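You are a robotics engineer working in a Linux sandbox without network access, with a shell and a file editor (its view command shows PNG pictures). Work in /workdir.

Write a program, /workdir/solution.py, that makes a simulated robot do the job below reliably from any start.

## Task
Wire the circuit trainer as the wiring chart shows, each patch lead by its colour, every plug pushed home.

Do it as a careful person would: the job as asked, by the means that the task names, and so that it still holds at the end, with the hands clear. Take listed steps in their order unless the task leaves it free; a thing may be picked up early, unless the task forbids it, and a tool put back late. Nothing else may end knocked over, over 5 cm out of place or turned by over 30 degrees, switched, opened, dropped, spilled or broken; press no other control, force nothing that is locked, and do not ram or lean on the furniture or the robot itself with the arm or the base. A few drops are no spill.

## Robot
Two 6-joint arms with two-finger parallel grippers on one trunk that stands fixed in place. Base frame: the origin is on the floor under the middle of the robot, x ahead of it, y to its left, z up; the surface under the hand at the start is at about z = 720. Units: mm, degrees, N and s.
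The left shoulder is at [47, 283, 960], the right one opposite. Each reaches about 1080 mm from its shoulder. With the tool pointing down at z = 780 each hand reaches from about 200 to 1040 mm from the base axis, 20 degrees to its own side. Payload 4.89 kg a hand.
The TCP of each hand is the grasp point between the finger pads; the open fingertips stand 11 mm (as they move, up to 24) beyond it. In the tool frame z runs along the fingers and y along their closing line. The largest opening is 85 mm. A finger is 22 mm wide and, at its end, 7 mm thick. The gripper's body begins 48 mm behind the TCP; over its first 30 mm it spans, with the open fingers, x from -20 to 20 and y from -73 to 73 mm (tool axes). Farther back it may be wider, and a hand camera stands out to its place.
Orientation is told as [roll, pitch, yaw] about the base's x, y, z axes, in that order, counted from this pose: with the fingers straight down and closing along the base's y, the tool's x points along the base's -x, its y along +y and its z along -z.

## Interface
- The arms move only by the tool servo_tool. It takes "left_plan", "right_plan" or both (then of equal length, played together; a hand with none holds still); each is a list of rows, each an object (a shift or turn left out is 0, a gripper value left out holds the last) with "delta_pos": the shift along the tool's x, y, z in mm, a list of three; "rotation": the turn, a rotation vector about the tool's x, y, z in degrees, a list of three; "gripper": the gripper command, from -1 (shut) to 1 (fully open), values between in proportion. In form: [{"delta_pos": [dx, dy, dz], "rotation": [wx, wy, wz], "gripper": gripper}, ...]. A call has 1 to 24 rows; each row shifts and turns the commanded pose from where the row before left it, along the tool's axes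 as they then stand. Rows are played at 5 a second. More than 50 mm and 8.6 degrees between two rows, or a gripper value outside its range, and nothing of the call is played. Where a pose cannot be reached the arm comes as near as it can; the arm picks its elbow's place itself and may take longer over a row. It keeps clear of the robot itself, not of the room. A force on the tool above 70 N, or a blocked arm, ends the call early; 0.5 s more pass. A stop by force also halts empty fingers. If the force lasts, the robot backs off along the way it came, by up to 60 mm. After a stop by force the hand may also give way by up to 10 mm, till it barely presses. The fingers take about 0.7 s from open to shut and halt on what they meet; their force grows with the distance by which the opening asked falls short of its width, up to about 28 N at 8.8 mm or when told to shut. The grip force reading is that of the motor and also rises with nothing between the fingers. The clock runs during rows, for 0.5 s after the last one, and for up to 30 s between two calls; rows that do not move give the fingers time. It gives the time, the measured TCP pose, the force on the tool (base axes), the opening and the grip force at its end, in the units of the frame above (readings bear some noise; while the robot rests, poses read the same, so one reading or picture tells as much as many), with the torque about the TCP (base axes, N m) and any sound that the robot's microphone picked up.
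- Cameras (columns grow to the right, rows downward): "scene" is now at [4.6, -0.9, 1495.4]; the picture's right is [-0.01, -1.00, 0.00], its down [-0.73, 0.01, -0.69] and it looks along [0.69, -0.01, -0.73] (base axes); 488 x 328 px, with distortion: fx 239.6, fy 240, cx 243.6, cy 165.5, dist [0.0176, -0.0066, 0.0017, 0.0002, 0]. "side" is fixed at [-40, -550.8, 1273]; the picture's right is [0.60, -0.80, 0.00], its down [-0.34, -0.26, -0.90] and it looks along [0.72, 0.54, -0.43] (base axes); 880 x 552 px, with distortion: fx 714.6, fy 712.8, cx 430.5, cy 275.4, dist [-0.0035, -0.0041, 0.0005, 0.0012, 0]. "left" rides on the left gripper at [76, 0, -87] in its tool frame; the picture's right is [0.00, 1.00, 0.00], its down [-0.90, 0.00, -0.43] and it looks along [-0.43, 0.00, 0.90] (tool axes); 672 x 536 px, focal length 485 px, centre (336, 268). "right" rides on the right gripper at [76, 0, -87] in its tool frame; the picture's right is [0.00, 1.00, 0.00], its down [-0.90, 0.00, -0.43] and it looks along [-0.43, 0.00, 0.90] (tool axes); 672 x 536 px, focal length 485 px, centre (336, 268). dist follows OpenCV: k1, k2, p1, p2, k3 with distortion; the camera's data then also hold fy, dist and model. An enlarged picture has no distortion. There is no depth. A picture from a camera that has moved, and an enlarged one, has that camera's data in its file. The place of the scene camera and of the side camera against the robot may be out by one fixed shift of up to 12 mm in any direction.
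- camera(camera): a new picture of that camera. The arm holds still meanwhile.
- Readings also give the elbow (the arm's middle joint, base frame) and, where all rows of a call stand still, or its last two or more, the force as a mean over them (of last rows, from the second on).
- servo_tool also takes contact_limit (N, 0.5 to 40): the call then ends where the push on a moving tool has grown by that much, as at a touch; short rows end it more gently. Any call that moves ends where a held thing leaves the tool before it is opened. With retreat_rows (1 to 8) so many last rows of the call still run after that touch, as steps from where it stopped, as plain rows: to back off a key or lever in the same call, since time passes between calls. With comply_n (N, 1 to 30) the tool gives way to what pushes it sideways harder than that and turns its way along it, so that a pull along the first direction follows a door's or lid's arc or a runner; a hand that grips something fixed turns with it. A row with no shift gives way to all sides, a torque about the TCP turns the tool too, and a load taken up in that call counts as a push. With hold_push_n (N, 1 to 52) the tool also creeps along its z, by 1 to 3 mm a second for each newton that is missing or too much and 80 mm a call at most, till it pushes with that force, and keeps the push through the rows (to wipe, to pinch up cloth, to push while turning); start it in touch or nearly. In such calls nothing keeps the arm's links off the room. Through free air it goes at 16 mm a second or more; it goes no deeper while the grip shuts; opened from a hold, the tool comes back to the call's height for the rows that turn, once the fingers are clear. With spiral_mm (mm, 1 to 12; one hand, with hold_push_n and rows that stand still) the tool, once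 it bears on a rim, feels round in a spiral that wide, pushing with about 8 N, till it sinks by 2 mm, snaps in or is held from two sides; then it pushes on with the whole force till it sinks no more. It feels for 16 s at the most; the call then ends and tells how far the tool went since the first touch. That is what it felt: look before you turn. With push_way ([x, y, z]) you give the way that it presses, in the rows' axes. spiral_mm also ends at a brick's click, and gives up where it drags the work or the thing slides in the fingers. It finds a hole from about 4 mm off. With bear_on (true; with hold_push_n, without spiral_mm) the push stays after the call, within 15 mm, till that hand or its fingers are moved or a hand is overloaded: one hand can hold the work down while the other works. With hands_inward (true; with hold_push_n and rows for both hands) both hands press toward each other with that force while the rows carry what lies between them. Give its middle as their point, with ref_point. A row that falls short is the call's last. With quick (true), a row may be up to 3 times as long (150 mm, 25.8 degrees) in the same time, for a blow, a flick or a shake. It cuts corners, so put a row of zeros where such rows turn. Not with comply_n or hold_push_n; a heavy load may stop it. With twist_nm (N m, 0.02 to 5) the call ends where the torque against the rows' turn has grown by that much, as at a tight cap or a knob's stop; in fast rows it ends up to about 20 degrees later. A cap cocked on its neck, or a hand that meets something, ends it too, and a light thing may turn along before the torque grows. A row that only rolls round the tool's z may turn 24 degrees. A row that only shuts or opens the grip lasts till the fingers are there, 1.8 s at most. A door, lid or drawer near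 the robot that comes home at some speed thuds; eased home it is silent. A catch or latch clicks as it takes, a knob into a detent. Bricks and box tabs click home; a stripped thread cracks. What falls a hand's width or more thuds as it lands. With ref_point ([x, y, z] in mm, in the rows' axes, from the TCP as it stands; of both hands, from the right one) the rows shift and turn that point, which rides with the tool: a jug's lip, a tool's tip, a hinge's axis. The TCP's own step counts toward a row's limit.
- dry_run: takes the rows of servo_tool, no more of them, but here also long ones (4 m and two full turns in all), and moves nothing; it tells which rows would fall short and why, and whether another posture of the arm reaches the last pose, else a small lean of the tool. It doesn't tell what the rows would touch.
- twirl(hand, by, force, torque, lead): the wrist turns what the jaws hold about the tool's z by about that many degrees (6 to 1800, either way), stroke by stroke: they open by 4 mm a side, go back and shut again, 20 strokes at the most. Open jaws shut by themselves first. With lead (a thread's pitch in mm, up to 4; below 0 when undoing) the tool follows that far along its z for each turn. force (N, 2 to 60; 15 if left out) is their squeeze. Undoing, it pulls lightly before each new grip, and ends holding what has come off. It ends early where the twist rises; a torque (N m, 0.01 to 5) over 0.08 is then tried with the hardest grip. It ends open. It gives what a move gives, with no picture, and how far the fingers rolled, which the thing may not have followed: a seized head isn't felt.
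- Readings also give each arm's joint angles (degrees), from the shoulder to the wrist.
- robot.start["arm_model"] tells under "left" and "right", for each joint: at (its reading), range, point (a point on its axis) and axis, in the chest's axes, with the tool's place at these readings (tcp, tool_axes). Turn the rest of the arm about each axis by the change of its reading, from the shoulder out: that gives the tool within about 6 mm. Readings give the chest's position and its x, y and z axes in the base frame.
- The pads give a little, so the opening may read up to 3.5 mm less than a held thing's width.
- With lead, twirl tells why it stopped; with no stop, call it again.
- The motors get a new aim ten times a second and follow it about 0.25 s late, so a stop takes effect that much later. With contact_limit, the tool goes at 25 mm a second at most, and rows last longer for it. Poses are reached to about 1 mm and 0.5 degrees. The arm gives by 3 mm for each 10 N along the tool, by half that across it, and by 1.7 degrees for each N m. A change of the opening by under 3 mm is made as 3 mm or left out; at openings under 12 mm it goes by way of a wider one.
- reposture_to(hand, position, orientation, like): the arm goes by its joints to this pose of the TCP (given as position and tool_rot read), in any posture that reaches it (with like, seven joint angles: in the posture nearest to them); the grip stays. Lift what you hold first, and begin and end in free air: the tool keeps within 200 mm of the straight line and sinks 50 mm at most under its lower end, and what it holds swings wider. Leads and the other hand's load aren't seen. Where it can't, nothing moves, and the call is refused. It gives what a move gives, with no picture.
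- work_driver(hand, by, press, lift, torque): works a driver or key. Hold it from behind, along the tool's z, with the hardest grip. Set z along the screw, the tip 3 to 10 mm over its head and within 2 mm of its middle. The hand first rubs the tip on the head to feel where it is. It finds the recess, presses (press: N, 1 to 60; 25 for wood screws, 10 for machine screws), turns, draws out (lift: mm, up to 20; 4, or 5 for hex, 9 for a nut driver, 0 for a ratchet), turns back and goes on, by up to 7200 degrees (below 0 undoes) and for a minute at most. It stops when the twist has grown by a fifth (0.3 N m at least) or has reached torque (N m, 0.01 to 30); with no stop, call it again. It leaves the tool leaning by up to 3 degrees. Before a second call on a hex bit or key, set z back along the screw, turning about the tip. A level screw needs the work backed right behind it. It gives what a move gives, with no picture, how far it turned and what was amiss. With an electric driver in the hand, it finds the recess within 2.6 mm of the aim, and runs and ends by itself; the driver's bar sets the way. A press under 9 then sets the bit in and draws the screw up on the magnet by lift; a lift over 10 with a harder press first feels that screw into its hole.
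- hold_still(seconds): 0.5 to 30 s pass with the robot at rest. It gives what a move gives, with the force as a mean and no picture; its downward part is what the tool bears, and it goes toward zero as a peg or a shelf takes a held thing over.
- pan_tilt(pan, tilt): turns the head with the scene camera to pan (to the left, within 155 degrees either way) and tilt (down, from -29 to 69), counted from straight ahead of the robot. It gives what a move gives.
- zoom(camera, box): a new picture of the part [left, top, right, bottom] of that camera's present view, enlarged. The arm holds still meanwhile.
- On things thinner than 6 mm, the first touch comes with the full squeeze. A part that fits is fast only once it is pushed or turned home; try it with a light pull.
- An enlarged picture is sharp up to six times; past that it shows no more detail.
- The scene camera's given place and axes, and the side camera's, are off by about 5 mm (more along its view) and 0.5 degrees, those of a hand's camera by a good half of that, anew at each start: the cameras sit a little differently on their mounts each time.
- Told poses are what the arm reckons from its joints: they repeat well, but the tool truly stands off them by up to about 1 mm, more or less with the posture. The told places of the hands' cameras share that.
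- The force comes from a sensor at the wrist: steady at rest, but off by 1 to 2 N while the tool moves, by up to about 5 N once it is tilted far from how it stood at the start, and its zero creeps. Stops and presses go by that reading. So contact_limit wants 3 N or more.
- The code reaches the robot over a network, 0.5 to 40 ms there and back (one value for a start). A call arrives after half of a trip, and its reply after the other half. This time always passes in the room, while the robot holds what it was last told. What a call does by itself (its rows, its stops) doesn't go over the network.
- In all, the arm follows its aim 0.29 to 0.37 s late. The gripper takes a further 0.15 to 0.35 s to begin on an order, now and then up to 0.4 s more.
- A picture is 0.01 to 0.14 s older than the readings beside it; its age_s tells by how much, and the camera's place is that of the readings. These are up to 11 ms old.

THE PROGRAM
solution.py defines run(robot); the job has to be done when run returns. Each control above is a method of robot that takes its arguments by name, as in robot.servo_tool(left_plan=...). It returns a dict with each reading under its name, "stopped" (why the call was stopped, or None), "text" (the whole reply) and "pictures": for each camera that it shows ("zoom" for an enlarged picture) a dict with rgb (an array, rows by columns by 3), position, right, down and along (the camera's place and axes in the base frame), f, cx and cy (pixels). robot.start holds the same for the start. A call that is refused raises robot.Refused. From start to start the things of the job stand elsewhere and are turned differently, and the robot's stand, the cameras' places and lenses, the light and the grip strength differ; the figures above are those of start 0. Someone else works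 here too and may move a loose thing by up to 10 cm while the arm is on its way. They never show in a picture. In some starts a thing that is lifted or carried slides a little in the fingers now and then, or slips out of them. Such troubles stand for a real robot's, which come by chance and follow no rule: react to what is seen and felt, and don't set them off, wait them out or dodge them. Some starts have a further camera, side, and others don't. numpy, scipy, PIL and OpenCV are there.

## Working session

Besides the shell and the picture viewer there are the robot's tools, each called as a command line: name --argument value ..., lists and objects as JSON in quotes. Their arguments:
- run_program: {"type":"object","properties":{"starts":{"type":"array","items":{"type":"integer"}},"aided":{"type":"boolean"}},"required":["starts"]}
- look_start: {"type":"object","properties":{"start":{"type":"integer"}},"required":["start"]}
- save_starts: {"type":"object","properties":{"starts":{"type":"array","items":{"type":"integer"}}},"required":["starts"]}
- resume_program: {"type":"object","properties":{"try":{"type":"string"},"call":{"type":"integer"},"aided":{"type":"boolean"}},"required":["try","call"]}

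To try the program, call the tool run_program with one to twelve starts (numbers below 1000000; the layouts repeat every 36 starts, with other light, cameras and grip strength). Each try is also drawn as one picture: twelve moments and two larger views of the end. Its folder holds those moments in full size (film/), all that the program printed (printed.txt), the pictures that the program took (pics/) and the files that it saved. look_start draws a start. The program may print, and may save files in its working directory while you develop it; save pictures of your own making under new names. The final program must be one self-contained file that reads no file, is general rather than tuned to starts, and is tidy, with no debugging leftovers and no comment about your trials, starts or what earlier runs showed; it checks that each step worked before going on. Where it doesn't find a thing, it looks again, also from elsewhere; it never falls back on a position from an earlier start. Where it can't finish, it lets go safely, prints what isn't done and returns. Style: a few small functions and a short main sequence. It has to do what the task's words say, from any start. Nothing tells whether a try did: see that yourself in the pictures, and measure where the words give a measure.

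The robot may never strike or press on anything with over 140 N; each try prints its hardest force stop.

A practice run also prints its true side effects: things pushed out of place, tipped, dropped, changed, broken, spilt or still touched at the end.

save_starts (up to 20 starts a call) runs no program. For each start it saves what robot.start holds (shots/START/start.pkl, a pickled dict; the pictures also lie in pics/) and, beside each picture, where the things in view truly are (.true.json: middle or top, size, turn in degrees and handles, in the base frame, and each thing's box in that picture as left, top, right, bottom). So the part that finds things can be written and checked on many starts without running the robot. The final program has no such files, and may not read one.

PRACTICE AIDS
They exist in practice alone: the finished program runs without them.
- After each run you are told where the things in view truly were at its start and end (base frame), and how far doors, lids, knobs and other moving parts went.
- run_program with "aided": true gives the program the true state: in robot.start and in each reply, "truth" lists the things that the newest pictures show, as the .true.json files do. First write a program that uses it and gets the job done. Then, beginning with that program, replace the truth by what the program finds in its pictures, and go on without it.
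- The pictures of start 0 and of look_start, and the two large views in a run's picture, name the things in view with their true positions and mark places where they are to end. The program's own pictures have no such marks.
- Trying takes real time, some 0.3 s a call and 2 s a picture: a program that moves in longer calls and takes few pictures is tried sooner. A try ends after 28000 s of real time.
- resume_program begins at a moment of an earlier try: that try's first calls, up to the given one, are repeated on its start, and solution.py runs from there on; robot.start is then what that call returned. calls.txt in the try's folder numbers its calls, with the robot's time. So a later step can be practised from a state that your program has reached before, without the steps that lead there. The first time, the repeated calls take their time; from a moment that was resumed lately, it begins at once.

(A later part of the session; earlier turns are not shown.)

```bash
cd /workdir && cat src/c_view.py src/d_plug.py
```

```text
# ---------------------------------------------------------------- pictures, the panel and the chart

class View:
    """A picture and the pinhole camera that took it."""

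    def __init__(self, picture, hand=None):
        self.rgb, self.f = np.asarray(picture["rgb"], np.float32), picture["f"]
        self.centre = np.array([picture["cx"], picture["cy"]]) - 0.5
        self.told = Pose(np.array(picture["position"]), np.stack([picture[k] for k in ("right", "down", "along")], 1))
        self.side, self.white, self.opening = (hand.side, hand.white, hand.width) if hand else (None, np.ones(3), None)
        self.camera, self.maps = remounted(self.told, hand.mount) if hand else self.told, {}

    @property
    def tool(self):
        axes = self.told.R @ CAMERA_AXES.T
        return Pose(self.told.p - axes @ CAMERA_AT, axes)

    def project(self, points):
        local = (points - self.camera.p) @ self.camera.R
        return self.f * local[..., :2] / np.maximum(local[..., 2:], 1) + self.centre

    def scale(self, points):
        """Pixels to the mm at these points."""
        return self.f / np.maximum((points - self.camera.p) @ self.camera.R[:, 2], 1)

    def sample(self, image, points, outside=0.0, order=1):
        pixels = self.project(points)
        return ndimage.map_coordinates(image, [pixels[..., 1], pixels[..., 0]], order=order, cval=outside)


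def inks(rgb, window):
    """How much each pixel looks like each printing ink, judged against the white near it."""
    size = (int(window) | 1,) * 2
    white = cv2.blur(cv2.dilate(cv2.blur(rgb, (3, 3)), np.ones(size, np.uint8)), size)
    r, g, b = np.moveaxis(rgb / (white + 5), -1, 0)
    found = {"red": (r - np.maximum(g, b)) / 0.45, "blue": (b - np.maximum(r, g)) / 0.2,
             "green": (g - np.maximum(r, b)) / 0.15, "yellow": np.minimum((g - b) / 0.35, (r - b) / 0.45)}
    found["black"] = (0.85 - np.maximum(np.maximum(r, g), b)) / 0.4 - np.maximum(found["blue"], 0)
    return {ink: np.clip(amount, 0, 1) for ink, amount in found.items()}


def standing_at(places, height, lean=0.0):
    """Poses from rows of x, y and yaw."""
    places = np.asarray(places, float)
    return Pose(np.concatenate([places[..., :2], np.full_like(places[..., :1], height)], -1),
                spin(places[..., 2]) @ turn([0, lean, 0]))


def find_marks(view, marks, height, lean, middle, reach):
    """The x, y and yaw at which the ten coloured terminal marks best fit the picture, and how well."""
    scale = view.scale(standing_at(middle, height, lean).point(marks.mean(0)))
    maps, best, quality = inks(view.rgb, 36 * scale), np.array(middle, float), 0.0
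    weights = np.array([0.4 if ink == "black" else 1.0 for ink in TERMINAL_INKS])
    for span, step in ((reach, (7, 7, 3)), ((12, 12, 5), (1, 1, 0.5))):
        places = best + grid(*[np.arange(-s, s + 0.1, d) for s, d in zip(span, step)])
        points = standing_at(places, height, lean).world(marks)
        spots = {ink: cv2.GaussianBlur(m, (0, 0), 6 * scale) - cv2.GaussianBlur(m, (0, 0), 16 * scale) for ink, m in maps.items()}
        found = np.stack([view.sample(spots[ink], points[:, i]) for i, ink in enumerate(TERMINAL_INKS)], 1)
        score = np.sqrt(np.clip(found, 0, 0.5)) @ weights / weights.sum()
        best, quality = places[np.argmax(score)], score.max()
    return best, quality


def socket_centre(view, guess):
    """Where the rim of a socket's disc puts its centre on the panel, or None if too little of it shows."""
    dimmest, rays, centre = view.rgb.min(2), around(UP, 48), guess.copy()
    for span in (4.5, 3.0, 1.5):
        radii = SOCKET_RADIUS + np.arange(-span, span, 0.1)
        profile = view.sample(dimmest, centre + rays[:, None] * radii[:, None], np.nan)
        rise = np.nan_to_num(profile[:, 8:] - profile[:, :-8])
        peak = np.maximum(rise - rise.max(1, keepdims=True) / 2, 0)
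        seen = rise.max(1) > 8
        if seen.sum() < 26:
            return None
        rim = (peak[seen] @ radii[4:-4]) / peak[seen].sum(1)
        fit = least_squares(lambda x: rim - rays[seen, :2] @ x[:2] - x[2], [0, 0, SOCKET_RADIUS], loss="cauchy", f_scale=0.3)
        centre[:2] += fit.x[:2]
    return centre if np.sum(np.abs(fit.fun) < 0.35) >= 26 and abs(fit.x[2] - SOCKET_RADIUS) < 0.9 else None


def seen_sockets(view, kit):
    centres = [socket_centre(view, guess) for guess in kit.world(SOCKETS)]
    return [(index, centre) for index, centre in enumerate(centres) if centre is not None]


def place_of(pose):
    return np.array([pose.p[0], pose.p[1], np.degrees(np.arctan2(-pose.R[0, 1], pose.R[1, 1]))])


def find_panel(view, kit, reach=(35, 35, 6)):
    """The kit's exact pose in a hand's picture and the sockets that show it, or None."""
    place, _ = find_marks(view, SOCKETS, kit.p[2], 0, place_of(kit), reach)
    seen = seen_sockets(view, standing_at(place, kit.p[2]))
    if len(seen) < 4:
        return None
    index, centres = (np.array(column) for column in zip(*seen))
    fit = least_squares(lambda x: (standing_at(x, kit.p[2]).world(SOCKETS[index]) - centres).ravel(), place, loss="soft_l1")
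    return standing_at(fit.x, kit.p[2]), index, view.project(centres)


def calibrate(hand, room):
    """Finds how the hand's camera truly sits, what white looks like to it, and the kit's pose."""
    side, sightings = SIDE[hand.side], []
    for lean, distance, yaw in (((20, 0), 330, 0), ((45, 0), 250, 0), ((25, 30 * side), 250, -50),
                                ((5, 10 * side), 230, -100), ((15, -20 * side), 280, 40), ((20, 0), 260, 0)):
        view = hand.look(room, room.kit.point(SOCKETS.mean(0)), lean, distance, yaws=(yaw, 0.7 * yaw))
        found = view and find_panel(view, room.kit)
        if found:
            room.kit = found[0]
            sightings.append((view, found[1], found[2]))

    def misfit(x):
        sockets = standing_at(x[6:9], x[9]).world(SOCKETS)
        for view, _, _ in sightings:
            view.camera = remounted(view.told, x[:6])
        return np.concatenate([(view.project(sockets[index]) - pixels).ravel() for view, index, pixels in sightings])

    if len(sightings) < 4:
        raise Trouble("the panel was not seen well enough")
    fit = least_squares(misfit, np.r_[hand.mount, place_of(room.kit), room.kit.p[2]], loss="soft_l1")
    if np.percentile(np.abs(fit.fun), 85) > 1.5:
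        raise Trouble("the views of the panel disagree")
    hand.mount = fit.x[:6]
    hand.kit = room.kit = standing_at(fit.x[6:9], fit.x[9])
    view, face = sightings[0][0], room.kit.world(grid(np.arange(-80, 0, 5), np.arange(-150, 150, 5), [0]))
    white = np.array([np.median(view.sample(view.rgb[..., c], face)) for c in range(3)])
    hand.white = white / white.mean()


def find_room(robot):
    """The kit and the chart, roughly, as the head camera shows them."""
    for pan, tilt in ((None, None), (0, 44), (15, 44), (-15, 44), (0, 32)):
        if pan is not None:
            robot.pan_tilt(pan=pan, tilt=tilt)
        view = View(robot.zoom(camera="scene", box=[122, 40, 366, 204])["pictures"]["zoom"])
        kit, kit_quality = find_marks(view, SOCKETS, TABLE_Z + PANEL_HEIGHT, 0, (620, 0, 0), (280, 320, 24))
        chart, chart_quality = find_marks(view, CHART_RINGS, TABLE_Z, CHART_LEAN, kit + (200, 0, 0), (150, 280, 36))
        if min(kit_quality, chart_quality) > 0.45:
            return Room(standing_at(kit, TABLE_Z + PANEL_HEIGHT), standing_at(chart, TABLE_Z, CHART_LEAN))
    raise Trouble("the trainer and its chart were not found")


def drawn_wire(view, chart, ink):
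    """The two terminals that a line of this ink joins, straight or by a square detour, or None."""
    best, ends = 20, None
    for (first, a), (second, b) in combinations(zip(TERMINALS, CHART_RINGS), 2):
        for detour in np.r_[0, -60:-20:3, 21:61:3] if a[2] == b[2] else [0]:
            corners = [a, a + detour * UP, b + detour * UP, b]
            line = np.concatenate([np.linspace(p, q, int(norm(q - p) / 2)) for p, q in zip(corners, corners[1:])])
            inked = view.sample(ink, chart.world(line[norm(line[:, None] - CHART_RINGS).min(1) > 12])) > 0.4
            score = 2 * inked.sum() - 10 * (~inked).sum()
            if score > best:
                best, ends = score, (first, second)
    return ends


def read_chart(hand, room):
    """The pair of terminals for each colour; also settles where the chart stands."""
    for lean in ((48, 10), (40, -15), (55, 25), (35, 0)):
        view = hand.look(room, room.chart.point([0, 0, 165]), (lean[0], lean[1] * SIDE[hand.side]), 480)
        if view is None:
            continue
        place, quality = find_marks(view, CHART_RINGS, TABLE_Z, CHART_LEAN, place_of(room.chart), (49, 49, 9))
        if quality > 0.5:
            room.chart = standing_at(place, TABLE_Z, CHART_LEAN)
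            maps = inks(view.rgb, 36 * view.scale(room.chart.point([0, 0, 150])))
            wiring = {colour: drawn_wire(view, room.chart, cv2.dilate(maps[colour], None)) for colour in COLOURS}
            if all(wiring.values()) and len(set(sum(wiring.values(), ()))) == 2 * len(COLOURS):
                return wiring
    raise Trouble("the chart could not be read")

# ---------------------------------------------------------------- finding plugs and cords

class Plug(namedtuple("Plug", "centre pin boot score")):
    """The middle of a plug's body, the directions of its pin and boot, and how well the pictures showed it."""

    @property
    def tip(self):
        return self.centre + (PLUG_HALF + PIN_LENGTH) * self.pin

    @property
    def spine(self):
        return self.centre + np.outer(np.linspace(-11, 11, 6), self.pin)

    @property
    def boot_line(self):
        return self.centre + BOOT_AT * self.pin + np.outer(np.arange(PLUG_RADIUS, BOOT_END + 1, 2), self.boot)

    @property
    def surface(self):
        rims = [self.centre + end * self.pin + PLUG_RADIUS * around(self.pin, 10) for end in (-PLUG_HALF, 0, PLUG_HALF)]
        return np.concatenate(rims + [[self.tip]])

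    def within(self, pose):
        return Plug(pose.local(self.centre[None])[0], self.pin @ pose.R, self.boot @ pose.R, self.score)

    def out_of(self, pose):
        return Plug(pose.point(self.centre), pose.R @ self.pin, pose.R @ self.boot, self.score)


def tint(view, colour):
    """A picture that is high where a lead's colour is."""
    if ("tint", colour) not in view.maps:
        r, g, b = np.moveaxis(cv2.GaussianBlur(view.rgb, (0, 0), 0.7) / view.white.astype(np.float32), -1, 0)
        level = np.maximum(np.maximum(r, g), b) + 12
        view.maps["tint", colour] = {
            "red": lambda: np.minimum(r - 2 * g + b, r - g) / level / 0.6,
            "blue": lambda: (b - np.maximum(r, g)) / level / 0.42,
            "yellow": lambda: np.minimum(2 * g - r - b, r - b - np.maximum(g - r, 0) * 3) / level / 0.5,
            "black": lambda: -np.log(level - 6) / 0.9}[colour]()
    return view.maps["tint", colour]


def likeness(view, colour, scale):
    """0 to 1: how surely each pixel belongs to a lead of that colour."""
    if ("likeness", colour) not in view.maps:
        amount = tint(view, colour)
        if colour == "black":
            disc = cv2.getStructuringElement(cv2.MORPH_ELLIPSE, (int(30 * scale) | 1,) * 2)
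            darker = amount - cv2.morphologyEx(cv2.blur(amount, (3, 3)), cv2.MORPH_OPEN, disc)
            r, _, b = np.moveaxis(cv2.GaussianBlur(view.rgb, (0, 0), 1.0) / view.white.astype(np.float32), -1, 0)
            coloured = np.abs(r - b) / (np.maximum(r, b) + 15)
            amount = darker * np.clip((0.42 - coloured) / 0.2, 0, 1)
        view.maps["likeness", colour] = np.clip((amount - 0.3) / 0.35, 0, 1).astype(np.float32)
    return view.maps["likeness", colour]


def free_depth(view, room):
    """How deep each pixel sees before it meets the kit: 0 on the fingers, below 0 on the trainer's devices."""
    if "depth" not in view.maps:
        height, width = view.rgb.shape[:2]
        rows, columns = np.arange(0.5, height, 2), np.arange(0.5, width, 2)
        pixels = grid(rows, columns)[:, ::-1]
        rays = np.c_[(pixels - view.centre) / view.f, np.ones(len(pixels))] @ view.camera.R.T
        depth = np.full(len(pixels), 2000.0, np.float32)
        for frame, boxes in ((room.kit, BOARD_BOXES), (room.panel, TRAINER_BOXES)):
            origin, inverse = frame.local(view.camera.p[None])[0], (1 / (frame.R.T @ rays.T + 1e-9)).astype(np.float32)
            for box in boxes:
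                a, b = (box - origin).astype(np.float32)[:, :, None] * inverse
                enter, leave = np.minimum(a, b).max(0), np.maximum(a, b).min(0)
                depth = np.where((0 < enter) & (enter < np.minimum(leave, np.abs(depth))), -enter if box[1, 2] > 0 else enter, depth)
        depth = cv2.resize(depth.reshape(len(rows), -1), (width, height), interpolation=cv2.INTER_NEAREST)
        for box, _ in hand_boxes(view.opening)[:4] + hand_boxes(view.opening)[5:9]:
            corners = view.project(view.tool.world(grid(*(box + [[-1.5], [1.5]]).T)))
            cv2.fillConvexPoly(depth, cv2.convexHull(np.clip(corners, -5000, 5000).astype(np.int32)), 0)
        view.maps["depth"] = depth
    return view.maps["depth"]


def visible(view, room, points, plain=True):
    """Which points nothing hides; if plain, only those that are not seen against a device."""
    depth = view.sample(free_depth(view, room), points, order=0)
    return (depth if plain else np.abs(depth)) > view.f / view.scale(points) - 1.5


def outline(view, centre, axis):
    """Points on the outline of a plug's body as this camera sees it, and the outward direction at each."""
    sight = centre - view.camera.p
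    depth = square_to(sight, axis)
    across, lean = np.cross(axis, depth), PLUG_RADIUS / max(sight @ depth, 2 * PLUG_RADIUS)
    points, outward = [], []
    for sign in (1, -1):
        rim = sign * across * np.sqrt(1 - lean ** 2) - depth * lean
        along = np.linspace(1.5 - PLUG_HALF, PLUG_HALF - 1.5, 14)[:, None]
        points.append(centre + along * axis + PLUG_RADIUS * rim)
        outward.append(np.tile(rim, (14, 1)))
        end = centre + sign * PLUG_HALF * axis
        shows = (end - view.camera.p) @ axis * sign < 0
        angle = np.radians(np.linspace(-60, 60, 9))[:, None]
        rims = np.sin(angle) * across + np.cos(angle) * depth * (1 if shows else -1)
        points.append(end + PLUG_RADIUS * rims)
        normals = np.cross(np.cross(axis, rims), points[-1] - view.camera.p)
        outward.append(unit(normals) * np.sign(normals @ axis * sign)[:, None])
    return np.concatenate(points), np.concatenate(outward)


def edge_offsets(view, image, points, outward, span):
    """How far out from each point the picture's value falls most steeply, and by how much it falls."""
    step = 0.5 / view.scale(points.mean(0))
    offsets = np.arange(-span - 3 * step, span + 3.5 * step, step)
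    profile = view.sample(image, points[:, None] + outward[:, None] * offsets[:, None], np.nan)
    fall, offsets = np.nan_to_num(profile[:, :-6] - profile[:, 6:]), offsets[3:-3]
    best = np.argmax(fall * (1 - 0.5 * (offsets / span) ** 2), 1)
    strength = fall[np.arange(len(best)), best]
    near = np.abs(np.arange(len(offsets)) - best[:, None]) <= 4
    peak = np.maximum(fall - strength[:, None] / 2, 0) * near + 1e-9
    return peak @ offsets / peak.sum(1), strength


def fit_body(views, room, colour, centre, axis, spans=(5, 4, 3, 2, 1.5), stiffness=0.02):
    """Fits the body's outline to the edges in all views; gives the centre, the axis and the share that fits.

    The stiffness, a number or a matrix over shifts and turns, holds the fit to its first guess.
    """
    moved, stiffness = np.zeros(6), np.dot(stiffness, np.eye(6))
    for span in spans:
        rows, gaps, weights = [], [], []
        for view in views:
            points, outward = outline(view, centre, axis)
            gap, strength = edge_offsets(view, tint(view, colour), points, outward, span)
            seen = visible(view, room, points + 1.5 * outward, False) | visible(view, room, points + 3 * UP, False)
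            rows.append(np.c_[outward, np.cross(points - centre, outward) / PLUG_HALF][seen])
            gaps.append(gap[seen])
            weights.append(np.clip(strength[seen] / 0.3, 0, 1))
        rows, gaps, weights, change = np.concatenate(rows), np.concatenate(gaps), np.concatenate(weights), np.zeros(6)
        for tolerance in (span, span / 2, span / 3, span / 4):
            trust = weights / (1 + ((gaps - rows @ change) / tolerance) ** 2) ** 2
            change = np.linalg.solve(rows.T @ (rows * trust[:, None]) + stiffness + 0.04 * span * np.eye(6),
                                     rows.T @ (trust * gaps) - stiffness @ moved)
        centre, axis, moved = centre + change[:3], turn(np.degrees(change[3:] / PLUG_HALF)) @ axis, moved + change
    return centre, axis, np.sum(weights * (np.abs(gaps - rows @ change) < 0.7)) / max(len(gaps), min(24 * len(views), 70))


def votes(views, room, images, points):
    """The mean of the pictures over the views that see each point, and how many those are."""
    seen = np.array([visible(view, room, points) for view in views])
    values = np.array([view.sample(image, points) for view, image in zip(views, images)])
    return (values * seen).sum(0) / np.maximum(seen.sum(0), 1), seen.sum(0)


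def pin_evidence(views, room, centre, axis):
    """How clearly a thin pin stands out beyond the body in that direction."""
    found, line = [], centre + np.outer(PLUG_HALF + np.arange(2, PIN_LENGTH - 1.5), axis)
    for view in views:
        across = unit(np.cross(axis, centre - view.camera.p))
        strip = line[:, None] + np.outer(np.arange(-3.2, 3.3, 0.4), across)
        rgb = np.log(np.stack([view.sample(view.rgb[..., c], strip, 100) for c in range(3)], -1) + 15)
        seen = visible(view, room, line) & ~behind_body(view, centre, axis, line)
        if seen.sum() >= 4:
            profile = np.median(rgb[seen], 0)
            inner = profile[5:12, None]
            found.append(np.minimum(norm(inner - profile[:2]).min(1), norm(inner - profile[-2:]).min(1)).max())
    return np.mean(np.minimum(found, 0.8)) / 0.8 if found else 0.3


def behind_body(view, centre, axis, points, margin=0.8):
    """Which points fall on the body in this picture, or within a margin of it."""
    rim, outward = outline(view, centre, axis)
    sides = ConvexHull(view.project(rim + margin * outward)).equations
    return (view.project(points) @ sides[:, :2].T + sides[:, 2]).max(-1) < 0


def boot_evidence(views, room, colour, centre, axis):
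    """The likeliest direction of the boot if the pin points that way, and how well it shows."""
    ways = around(axis, 48)
    points = centre + BOOT_AT * axis + ways[:, None] * np.arange(8.5, BOOT_END + 1, 1.5)[:, None]
    total, count = 0.0, 0.0
    for view in views:
        seen = visible(view, room, points) & ~behind_body(view, centre, axis, points)
        image = likeness(view, colour, view.scale(centre))
        total, count = total + (view.sample(image, points) * seen).sum(1), count + seen.sum(1)
    score = (total + 1.0) / (count + 3.0) * (room.kit_distance(points[:, -1]) > -0.5)
    score = ndimage.gaussian_filter1d(score, 0.8, mode="wrap")
    return ways[np.argmax(score)], score.max()


def settled(room, centre, axis):
    """A body's centre and axis, raised at either end as far as its shadow has sunk it into the board or the table."""
    ends = centre + np.outer([-PLUG_HALF, PLUG_HALF], axis)
    sunk = -room.kit_distance(ends + PLUG_RADIUS * square_to(-UP, axis), BOARD_BOXES[:2], [])
    ends += np.outer(np.clip(sunk, 0, 4.5), UP)
    return ends.mean(0), unit(ends[1] - ends[0])


def orient(views, room, colour, centre, axis, score):
    """Tells the pin's end from the top by the pin and by where the boot sits."""
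    choices = []
    for pin in (axis, -axis):
        boot, boot_score = boot_evidence(views, room, colour, centre, pin)
        buried = room.kit_distance(centre[None] + (PLUG_HALF + 9) * pin)[0] < -1.5
        evidence = boot_score + pin_evidence(views, room, centre, pin) - 2 * buried + 6 * (pin[2] < -0.9)
        choices.append((evidence, Plug(centre, pin, boot, score)))
    return max(choices, key=lambda choice: choice[0])[1]


def find_plugs(views, room, colour, middle, reach):
    """The plugs of one colour that the views show within reach of a place, best first."""
    span, ways = np.arange(-reach, reach, 3.5), unit(grid(*[np.arange(-3, 4)] * 2, np.arange(4)))
    ways = np.unique(ways[norm(ways) > 0].round(3), axis=0)
    points = grid(middle[0] + span, middle[1] + span, room.kit.p[2] + np.arange(-46.5, 63, 3.5))
    cores = []
    for view in views:
        scale = view.scale(middle)
        disc = cv2.getStructuringElement(cv2.MORPH_ELLIPSE, (int(6 * scale) | 1,) * 2)
        cores.append(cv2.erode(cv2.GaussianBlur(likeness(view, colour, scale), (0, 0), 1.2 * scale), disc))
    points = points[np.sum([view.sample(core, points, order=0) > 0.3 for view, core in zip(views, cores)], 0) >= 2]
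    points = points[room.distance(points) > 3.5]
    vote, count = votes(views, room, cores, points)
    vote *= np.minimum(count, 3) / 3
    points, vote = points[vote > 0.25], vote[vote > 0.25]
    fits = []
    for _ in range(14):
        if not len(vote) or vote.max() < 0.25:
            break
        seed = points[np.argmax(vote)]
        vote[norm(points - seed) < 11] = 0
        centres = seed + ways[:, None] * np.arange(-12, 13, 3)[:, None]
        lines = centres[:, :, None] + ways[:, None, None] * np.linspace(-13, 13, 7)[:, None]
        filled = (votes(views, room, cores, lines)[0] * (room.kit_distance(lines.reshape(-1, 3)) > 3).reshape(lines.shape[:-1])).mean(2)
        way, shift = np.unravel_index(np.argmax(filled), filled.shape)
        centre, axis, share = fit_body(views, room, colour, centres[way, shift], ways[way])
        body = Plug(centre, axis, None, 0).spine
        vote[cKDTree(body).query(points)[0] < 9 * (share > 0.5)] = 0
        if room.distance(body).min() > 3:
            fits.append(Plug(centre, axis, None, share * np.sqrt(votes(views, room, cores, body)[0].mean())))
    plugs = []
    for fit in sorted(fits, key=lambda fit: -fit.score):
        if fit.score > 0.15 and all(cKDTree(plug.spine).query(fit.spine)[0].min() > 9 for plug in plugs):
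            plugs.append(orient(views, room, colour, *settled(room, fit.centre, fit.pin), fit.score))
    return plugs


def printed_places(views, room):
    """For each lead's colour, the places in the panel's frame where the bare panel looks like it."""
    face, places = grid(np.arange(-90, 90), np.arange(-160, 160), [0]), {}
    for colour in COLOURS:
        images = [likeness(view, colour, view.scale(room.kit.p)) for view in views]
        places[colour] = cKDTree(face[votes(views, room, images, room.panel.world(face))[0] > 0.25])
    return places


def lead_points(views, room, middle, reach, height, without=(), step=2.5):
    """For each colour, the points round a place that the views agree belong to its lead, leaving out some plugs."""
    span = np.arange(-reach, reach, step)
    points = grid(middle[0] + span, middle[1] + span, np.arange(TABLE_Z + 1.5, middle[2] + height, step))
    masks = []
    for view in views:
        scale = view.scale(middle)
        disc = cv2.getStructuringElement(cv2.MORPH_ELLIPSE, (int(0.6 * step * scale) | 1,) * 2)
        masks.append(sum(cv2.dilate((likeness(view, colour, scale) > 0.5).astype(np.uint8), disc) << bit
                         for bit, colour in enumerate(COLOURS)))
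    points = points[np.sum([view.sample(mask, points, order=0) > 0 for view, mask in zip(views, masks)], 0) >= 3]
    points = points[(room.kit_distance(points) > 1) & (room.chart_distance(points) > 6)]
    hits, misses = np.zeros((len(COLOURS), len(points))), np.zeros(len(points))
    for view, mask in zip(views, masks):
        seen, found = visible(view, room, points), view.sample(mask, points, order=0)
        for plug in without:
            seen &= ~covered(view, plug, points)
        rays = points - view.camera.p
        behind = room.panel.local(view.camera.p + rays * (room.kit.p[2] - view.camera.p[2]) / rays[:, 2:])
        for bit, colour in enumerate(COLOURS):
            hits[bit] += seen & (found >> bit & 1 > 0) & (room.prints[colour].query(behind, distance_upper_bound=3)[0] > 2.5)
        misses += seen & (found == 0)
    return {colour: points[(count >= 3) & (misses == 0)] for colour, count in zip(COLOURS, hits)}


def covered(view, plug, points):
    """Which points fall on a plug's body or boot in this picture."""
    boot = cKDTree(view.project(plug.boot_line)).query(view.project(points))[0] < 4.5 * view.scale(plug.centre)
    return boot | behind_body(view, plug.centre, plug.pin, points, 2.0)


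def cord_pieces(points):
    """Places on a cord and its direction at each, as rows of six, from the points that belong to its lead."""
    tree, pieces, left = cKDTree(points), [], np.ones(len(points), bool)
    while left.any():
        seed = points[np.argmax(left)]
        left[tree.query_ball_point(seed, 8)] = False
        middle = points[tree.query_ball_point(seed, 6)].mean(0)
        near = points[tree.query_ball_point(middle, 11)]
        if len(near) > 10:
            spread, axes = np.linalg.eigh(np.cov(near.T))
            if spread[0] < 4 and spread[2] > max(20, 2.5 * spread[1]):
                pieces.append(np.r_[(middle + near.mean(0)) / 2, axes[:, 2]])
    return np.reshape(pieces, (-1, 6))


def standing_plug(views, room, colour, terminal):
    """How well a lead's colour fills the space over a socket, and the plug that fits best there."""
    centre = room.socket(terminal) + PLUG_HALF * UP
    images = [likeness(view, colour, view.scale(centre)) for view in views]
    filled, count = votes(views, room, images, centre + np.outer(np.arange(0, 15, 2), UP))
    fits = [fit_body(views, room, colour, centre + lift * UP, -UP, (3, 2, 1.5, 1), 0.3) for lift in (0, 5, 10)]
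    centre, pin, share = max(fits, key=lambda fit: fit[2])
    return filled.mean() if count.mean() > 1.5 else np.nan, Plug(centre, pin, None, share)
```

```bash
cd /workdir && cat src/e_plan.py
```

```text
# ---------------------------------------------------------------- planning

# The slack of a grasp is the length of cord between the fingers and the plug.
Grasp = namedtuple("Grasp", "cost pose opening slack")

# Angles between the fingers and the pin at which a plug can be stood up, each with its cost.
# Above 0 the pin leans towards the camera.
LEANS = {0: 0.0, 15: 0.0, 30: 0.0, 45: 0.5, 60: 2.0, -15: 1.0, -60: 4.0, -75: 4.0}
AZIMUTHS = np.arange(0.0, 360.0, 15.0)
DICE = np.random.default_rng(0)


def turning(a, b):
    """The angle between two sets of axes."""
    return np.degrees(np.arccos(np.clip((np.sum(a * b, axis=(-2, -1)) - 1) / 2, -1, 1)))


def pinches(point, axis, leans, shifts, bites, rolls=AZIMUTHS):
    """Poses that pinch a rod from above, with a corner of the pads so far along it and so far past it; and their leans."""
    roll, lean, shift, bite = grid(rolls, leans, shifts, bites).T[..., None]
    closing = turn(roll * axis) @ unit(np.cross(axis, [1e-3, 0, 1]))
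    beside, sign, sin, cos = np.cross(closing, axis), np.where(lean < 0, -1, 1), np.sin(np.radians(lean)), np.cos(np.radians(lean))
    axes = np.stack([sin * axis + cos * beside, closing, cos * axis - sin * beside], -1)
    corner = point + shift * axis - sign * bite * beside
    from_above = axes[:, 2, 2] < -0.35
    return Pose(corner + sign * PAD_HALF * axes[..., 0] - PAD_END * axes[..., 2], axes).pick(from_above), lean[from_above, 0]


def hold(poses, line):
    """How many of a line's points are well between the pads."""
    x, _, z = np.moveaxis(poses.local(line), -1, 0)
    return np.clip(np.minimum(PAD_HALF - np.abs(x), PAD_END - z) / 3, 0, 1).sum(1)


def tangle(poses, opening, leads):
    """The cost of the leads that lie between or under the fingers, or in the rest of the hand's way."""
    fingers = np.array([[-PAD_HALF - 1, -opening / 2 - 7, PAD_END - 36], [PAD_HALF + 1, opening / 2 + 7, PAD_END]])
    near = leads[norm(leads - poses.p.mean(0)) < 70]
    pinched = (box_distance(poses.local(near), fingers) < 0).sum(1)
    brushed = (hand_distance(poses, opening, leads[::6]) < 1).sum(1)
    return 1.5 * np.sqrt(pinched) + 0.8 * np.sqrt(brushed)


def rate(hand, room, poses, costs, openings, spared, gap, leads, slack=0.0):
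    """The best of these poses, as grasps, that keep clear of the kit and stay that far from the spared points."""
    grasps = []
    for extra, opening in enumerate(openings):
        tips = grid([-PAD_HALF, PAD_HALF], np.outer([-1, 1], [5, opening / 2 + 7]).ravel(), [PAD_END])
        index = np.flatnonzero(np.isfinite(costs))
        index = index[room.distance(poses.pick(index).world(tips)).min(1) > 0.6]
        for width in (opening, opening - 9):
            index = index[hand_distance(poses.pick(index), width, spared).min(1) > gap]
        index = index[hand.arm.solve(poses.pick(index))[1] > 5]
        index = index[np.argsort(costs[index])[:700]]
        clear = room.clearance(hand.arm, poses.pick(index), hand_points(opening))
        index, clear = index[clear > 0.6], clear[clear > 0.6]
        if len(index):
            total = costs[index] + extra + np.maximum(1.2 - clear, 0) + tangle(poses.pick(index), opening, leads)
            grasps += [Grasp(cost, poses.pick(i), opening, slack) for cost, i in zip(total, index)]
    return grasps


def alike(a, b, angle):
    return norm(a.pose.p - b.pose.p) < 22 and turning(a.pose.R, b.pose.R) < angle


def distinct(grasps, count=20):
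    """The cheapest grasps, no two alike."""
    chosen = []
    for grasp in sorted(grasps, key=lambda grasp: grasp.cost):
        if len(chosen) < count and not any(alike(grasp, other, 10) for other in chosen):
            chosen.append(grasp)
    return chosen


def body_pinches(plug, axis, leans, bites=(4.2, 4.9, 5.6, 8, 11), rolls=AZIMUTHS):
    poses, lean = pinches(plug.centre, axis, leans, np.arange(-26, 5, 2), bites, rolls)
    held = hold(poses, plug.centre + np.outer(np.arange(0.5 - PLUG_HALF, PLUG_HALF), plug.pin))
    return poses, lean, np.where(held > 4, 14 / np.maximum(held, 4), np.inf)


def seating_grasps(hand, room, plug, leads):
    """Grasps in which a plug can be stood in a socket."""
    poses, lean, costs = body_pinches(plug, plug.pin, list(LEANS))
    lowest = ((poses.world([[-PAD_HALF, 0, PAD_END], [PAD_HALF, 0, PAD_END]]) - plug.centre) @ plug.pin).max(1)
    hides_pin = np.maximum(poses.R[:, :, 0] @ plug.boot - 0.3, 0)
    costs = np.where(lowest < 10, costs + [LEANS[a] for a in lean] + 3 * hides_pin, np.inf)
    return distinct(rate(hand, room, poses, costs, (22.0, 17.0), plug.boot_line, 3.8, leads))


def underside(room, plug):
    """The side on which to lay a plug: as it lies but not on its boot, or turned over if its cord holds the pin up."""
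    flank, level = np.cross(plug.pin, plug.boot), square_to(-UP, plug.pin)
    upper_flank = flank if flank[2] > 0 else -flank
    if plug.pin[2] > 0.3 and room.kit_distance(plug.tip[None])[0] > 8:
        return upper_flank
    return level if level @ plug.boot < 0 else -upper_flank


def cord_pinches(room, place, way):
    """Poses that pinch a cord, and their costs. One that lies flat needs both fingertips close to the ground."""
    if room.lies_flat(place):
        rolls = np.add.outer([0, 180], np.arange(-12, 13, 3)).ravel()
        poses = stack([pinches(room.ground(place), axis, (90,), (-11,), (-1.3, -2.5, -3.7), rolls)[0]
                       for axis in (square_to(way, UP), square_to(-way, UP))])
        return poses, 3 + 20 * np.abs(poses.R[:, 2, 1])
    poses = stack([pinches(place, axis, (90, 65, -65, 40, -40), (-11, -4), (2.5, 4, 7, 12))[0] for axis in (way, -way)])
    held = hold(poses, place + np.outer(np.arange(-8, 9, 2), way))
    shallow = 0.15 * np.maximum(poses.local(place[None])[:, 0, 2] - PAD_END + 10, 0)
    return poses, np.where(held > 2, 14 / np.maximum(held, 2) + shallow, np.inf)


def awkwardness(poses, below):
    """The cost of how far the hand would have to lean to lay a plug on that side."""
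    return 0.12 * np.maximum(between(poses.R[..., 2], below) - max(50, between(-UP, below) - 60), 0)


def body_grasps(hand, room, plug, leads, *choices):
    grasps = []
    for axis in (plug.pin, -plug.pin):
        poses, _, costs = body_pinches(plug, axis, *choices)
        costs += awkwardness(poses, underside(room, plug)) + 6 * np.maximum(-poses.R[:, :, 2] @ plug.boot - 0.6, 0)
        grasps += rate(hand, room, poses, costs, (22.0, 17.0), plug.boot_line, 3.8, leads)
    return grasps


def cord_grasps(hand, room, plug, cord, leads):
    grasps, pieces = [], np.r_[[np.r_[plug.boot_line[-1] + 3 * plug.boot, plug.boot]], cord_pieces(cord)]
    gaps, kinks = norm(pieces[:, None, :3] - pieces[:, :3]), norm(np.cross(pieces[:, None, 3:], pieces[:, 3:])) ** 6
    slacks = 10 + dijkstra(gaps * np.clip(gaps / 20, 1, 2) + 60 * kinks, indices=0)
    for slack, piece in sorted(zip(slacks, pieces.tolist())):
        if slack > 220 or slack > 60 and len(grasps) > 400:
            break
        place, way = np.reshape(piece, (2, 3))
        if np.any(norm(cord - place - 3 * way) < 4.5):
            poses, costs = cord_pinches(room, place, way)
            costs += 1 + 0.04 * slack + awkwardness(poses, underside(room, plug))
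            others = leads[cKDTree(place + np.outer(np.arange(-8, 9, 2), way)).query(leads)[0] > 7.5]
            grasps += rate(hand, room, poses, costs, (15.0,), plug.surface, 1.5, others, slack)
    return grasps


def moving_grasps(hand, room, plug, cord, leads):
    """Grasps on a plug's body or on its cord in which it can be laid down elsewhere; in a tight corner, also shallow ones."""
    grasps = body_grasps(hand, room, plug, leads, (0, 30, 45, 60, 75, 90, -30, -60, -75))
    grasps = distinct(grasps + cord_grasps(hand, room, plug, cord, leads), 30)
    if len(grasps) < 8:
        shallow = body_grasps(hand, room, plug, leads, np.arange(-80, 91, 10), (1.8, 3.0, 4.2), np.arange(0, 360, 5))
        grasps += [grasp._replace(cost=grasp.cost + 6) for grasp in distinct(shallow)]
    return grasps


def upright(held, socket, height, azimuths):
    """Tool poses that hold a plug upright with its tip that high over a socket."""
    axes = spin(azimuths) @ TOOL_DOWN @ swing(held.pin, UP)
    return Pose(socket + height * UP - axes @ held.tip, axes)


def hovers(hand, room, held, axes, terminal, leads, wanted):
    """Poses over a terminal from which a held plug can be set in, its cord clear of the wanted terminals; best first."""
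    socket = room.socket(terminal)
    poses = upright(held, socket, -PIN_LENGTH, AZIMUTHS)
    stages = stack([poses, poses.shifted(50 * UP), poses.back(35)])
    gap = room.clearance(hand.arm, stages, hand_points(22.0)).reshape(3, -1).min(0)
    margin = hand.arm.solve(stages)[1].reshape(3, -1).min(0)
    costs = 0.3 * np.maximum(10 - gap, 0) + 0.15 * np.maximum(15 - margin, 0) + 0.004 * turning(poses.R, axes)
    boots = poses.R @ held.boot
    cords = socket + boots[:, None] * np.arange(20.0, 101, 10)[:, None]
    for other in wanted - {terminal}:
        costs += 4 * np.exp(-(norm(cords - room.socket(other)).min(1) / 22) ** 2)
    costs += 1.5 * (room.distance(cords[:, :3] + 10 * UP).min(1) < 2) + 0.6 * (boots @ room.kit.R[:, 0] + 1)
    costs += tangle(poses, 22.0, leads)
    return [(costs[i], poses.pick(i).shifted((PIN_LENGTH + 45) * UP)) for i in np.argsort(costs) if gap[i] > 4]


def easy_to_take(hand, room, spot, pins):
    """For a plug that lies at a spot in each of these directions, the share of nearby directions that let the hand come from its tail."""
    along = square_to(pins, UP)
    axes = np.stack([unit(along + 1.2 * UP), np.cross(along, UP), unit(1.2 * along - UP)], -1)
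    poses = Pose(spot + 15 * UP - 25 * axes[..., 2], axes)
    free = np.minimum(room.clearance(hand.arm, poses, hand_points(22.0)), room.clearance(hand.arm, poses.back(50), hand_points(22.0)))
    return ndimage.uniform_filter1d((free > 3) * 1.0, 5, mode="wrap")


def resting_poses(hand, room, held, below, anchor, reach, leads, chance):
    """Poses that lay a held plug on the open part of the board, with its cord drawn out from its other end; best first."""
    spots = room.kit.world(grid(np.arange(-165, 0, 20), np.arange(-330, 331, 30), [BOARD_Z + PLUG_RADIUS]))
    spare = reach - norm(spots - anchor)
    costs = 0.1 * np.maximum(75 - room.kit_distance(spots, BOARD_BOXES[2:]), 0) + np.maximum(0.03 * spare, -0.1 * spare)
    costs += 0.1 * np.maximum(45 - cKDTree(leads).query(spots)[0], 0) + 0.01 * norm(spots - hand.aim.p)
    costs += 0.03 * np.maximum(-120 - room.kit.local(spots)[:, 0], 0) + chance * DICE.random(len(costs))
    options = []
    for index, tilt in product(np.argsort(costs)[:6], (58, 40)):
        axes = spin(AZIMUTHS) @ TOOL_DOWN @ swing(UP, below, tilt).T
        lowest = (hand.probes @ axes[0, 2]).min()
        places = spots[index] - axes @ held.centre
        places[:, 2] = room.kit.p[2] + BOARD_Z + 1.5 - lowest
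        poses = Pose(places, axes)
        gap = np.minimum(room.clearance(hand.arm, poses, hand.probes), room.clearance(hand.arm, poses.back(35), hand.probes))
        drop = (held.surface @ axes[0, 2]).min() - lowest
        total = costs[index] + 0.2 * drop + 0.15 * between(axes[0] @ below, -UP) + 0.01 * turning(axes, hand.aim.R)
        total -= 8 * easy_to_take(hand, room, spots[index], axes @ held.pin) + 1.5 * axes @ held.boot @ unit(anchor - spots[index])
        total += chance * DICE.random(len(total))
        options += [(total[i], poses.pick(i)) for i in np.flatnonzero(gap > 1)]
    return [pose for _, pose in sorted(options, key=lambda option: option[0])]
```

```bash
cd /workdir && cp solution.py dev/final_v10.py && cp -r src dev/src_v10 && md5sum solution.py
```

```text
48965d26db6aced35e75dc37e145387e  solution.py
```

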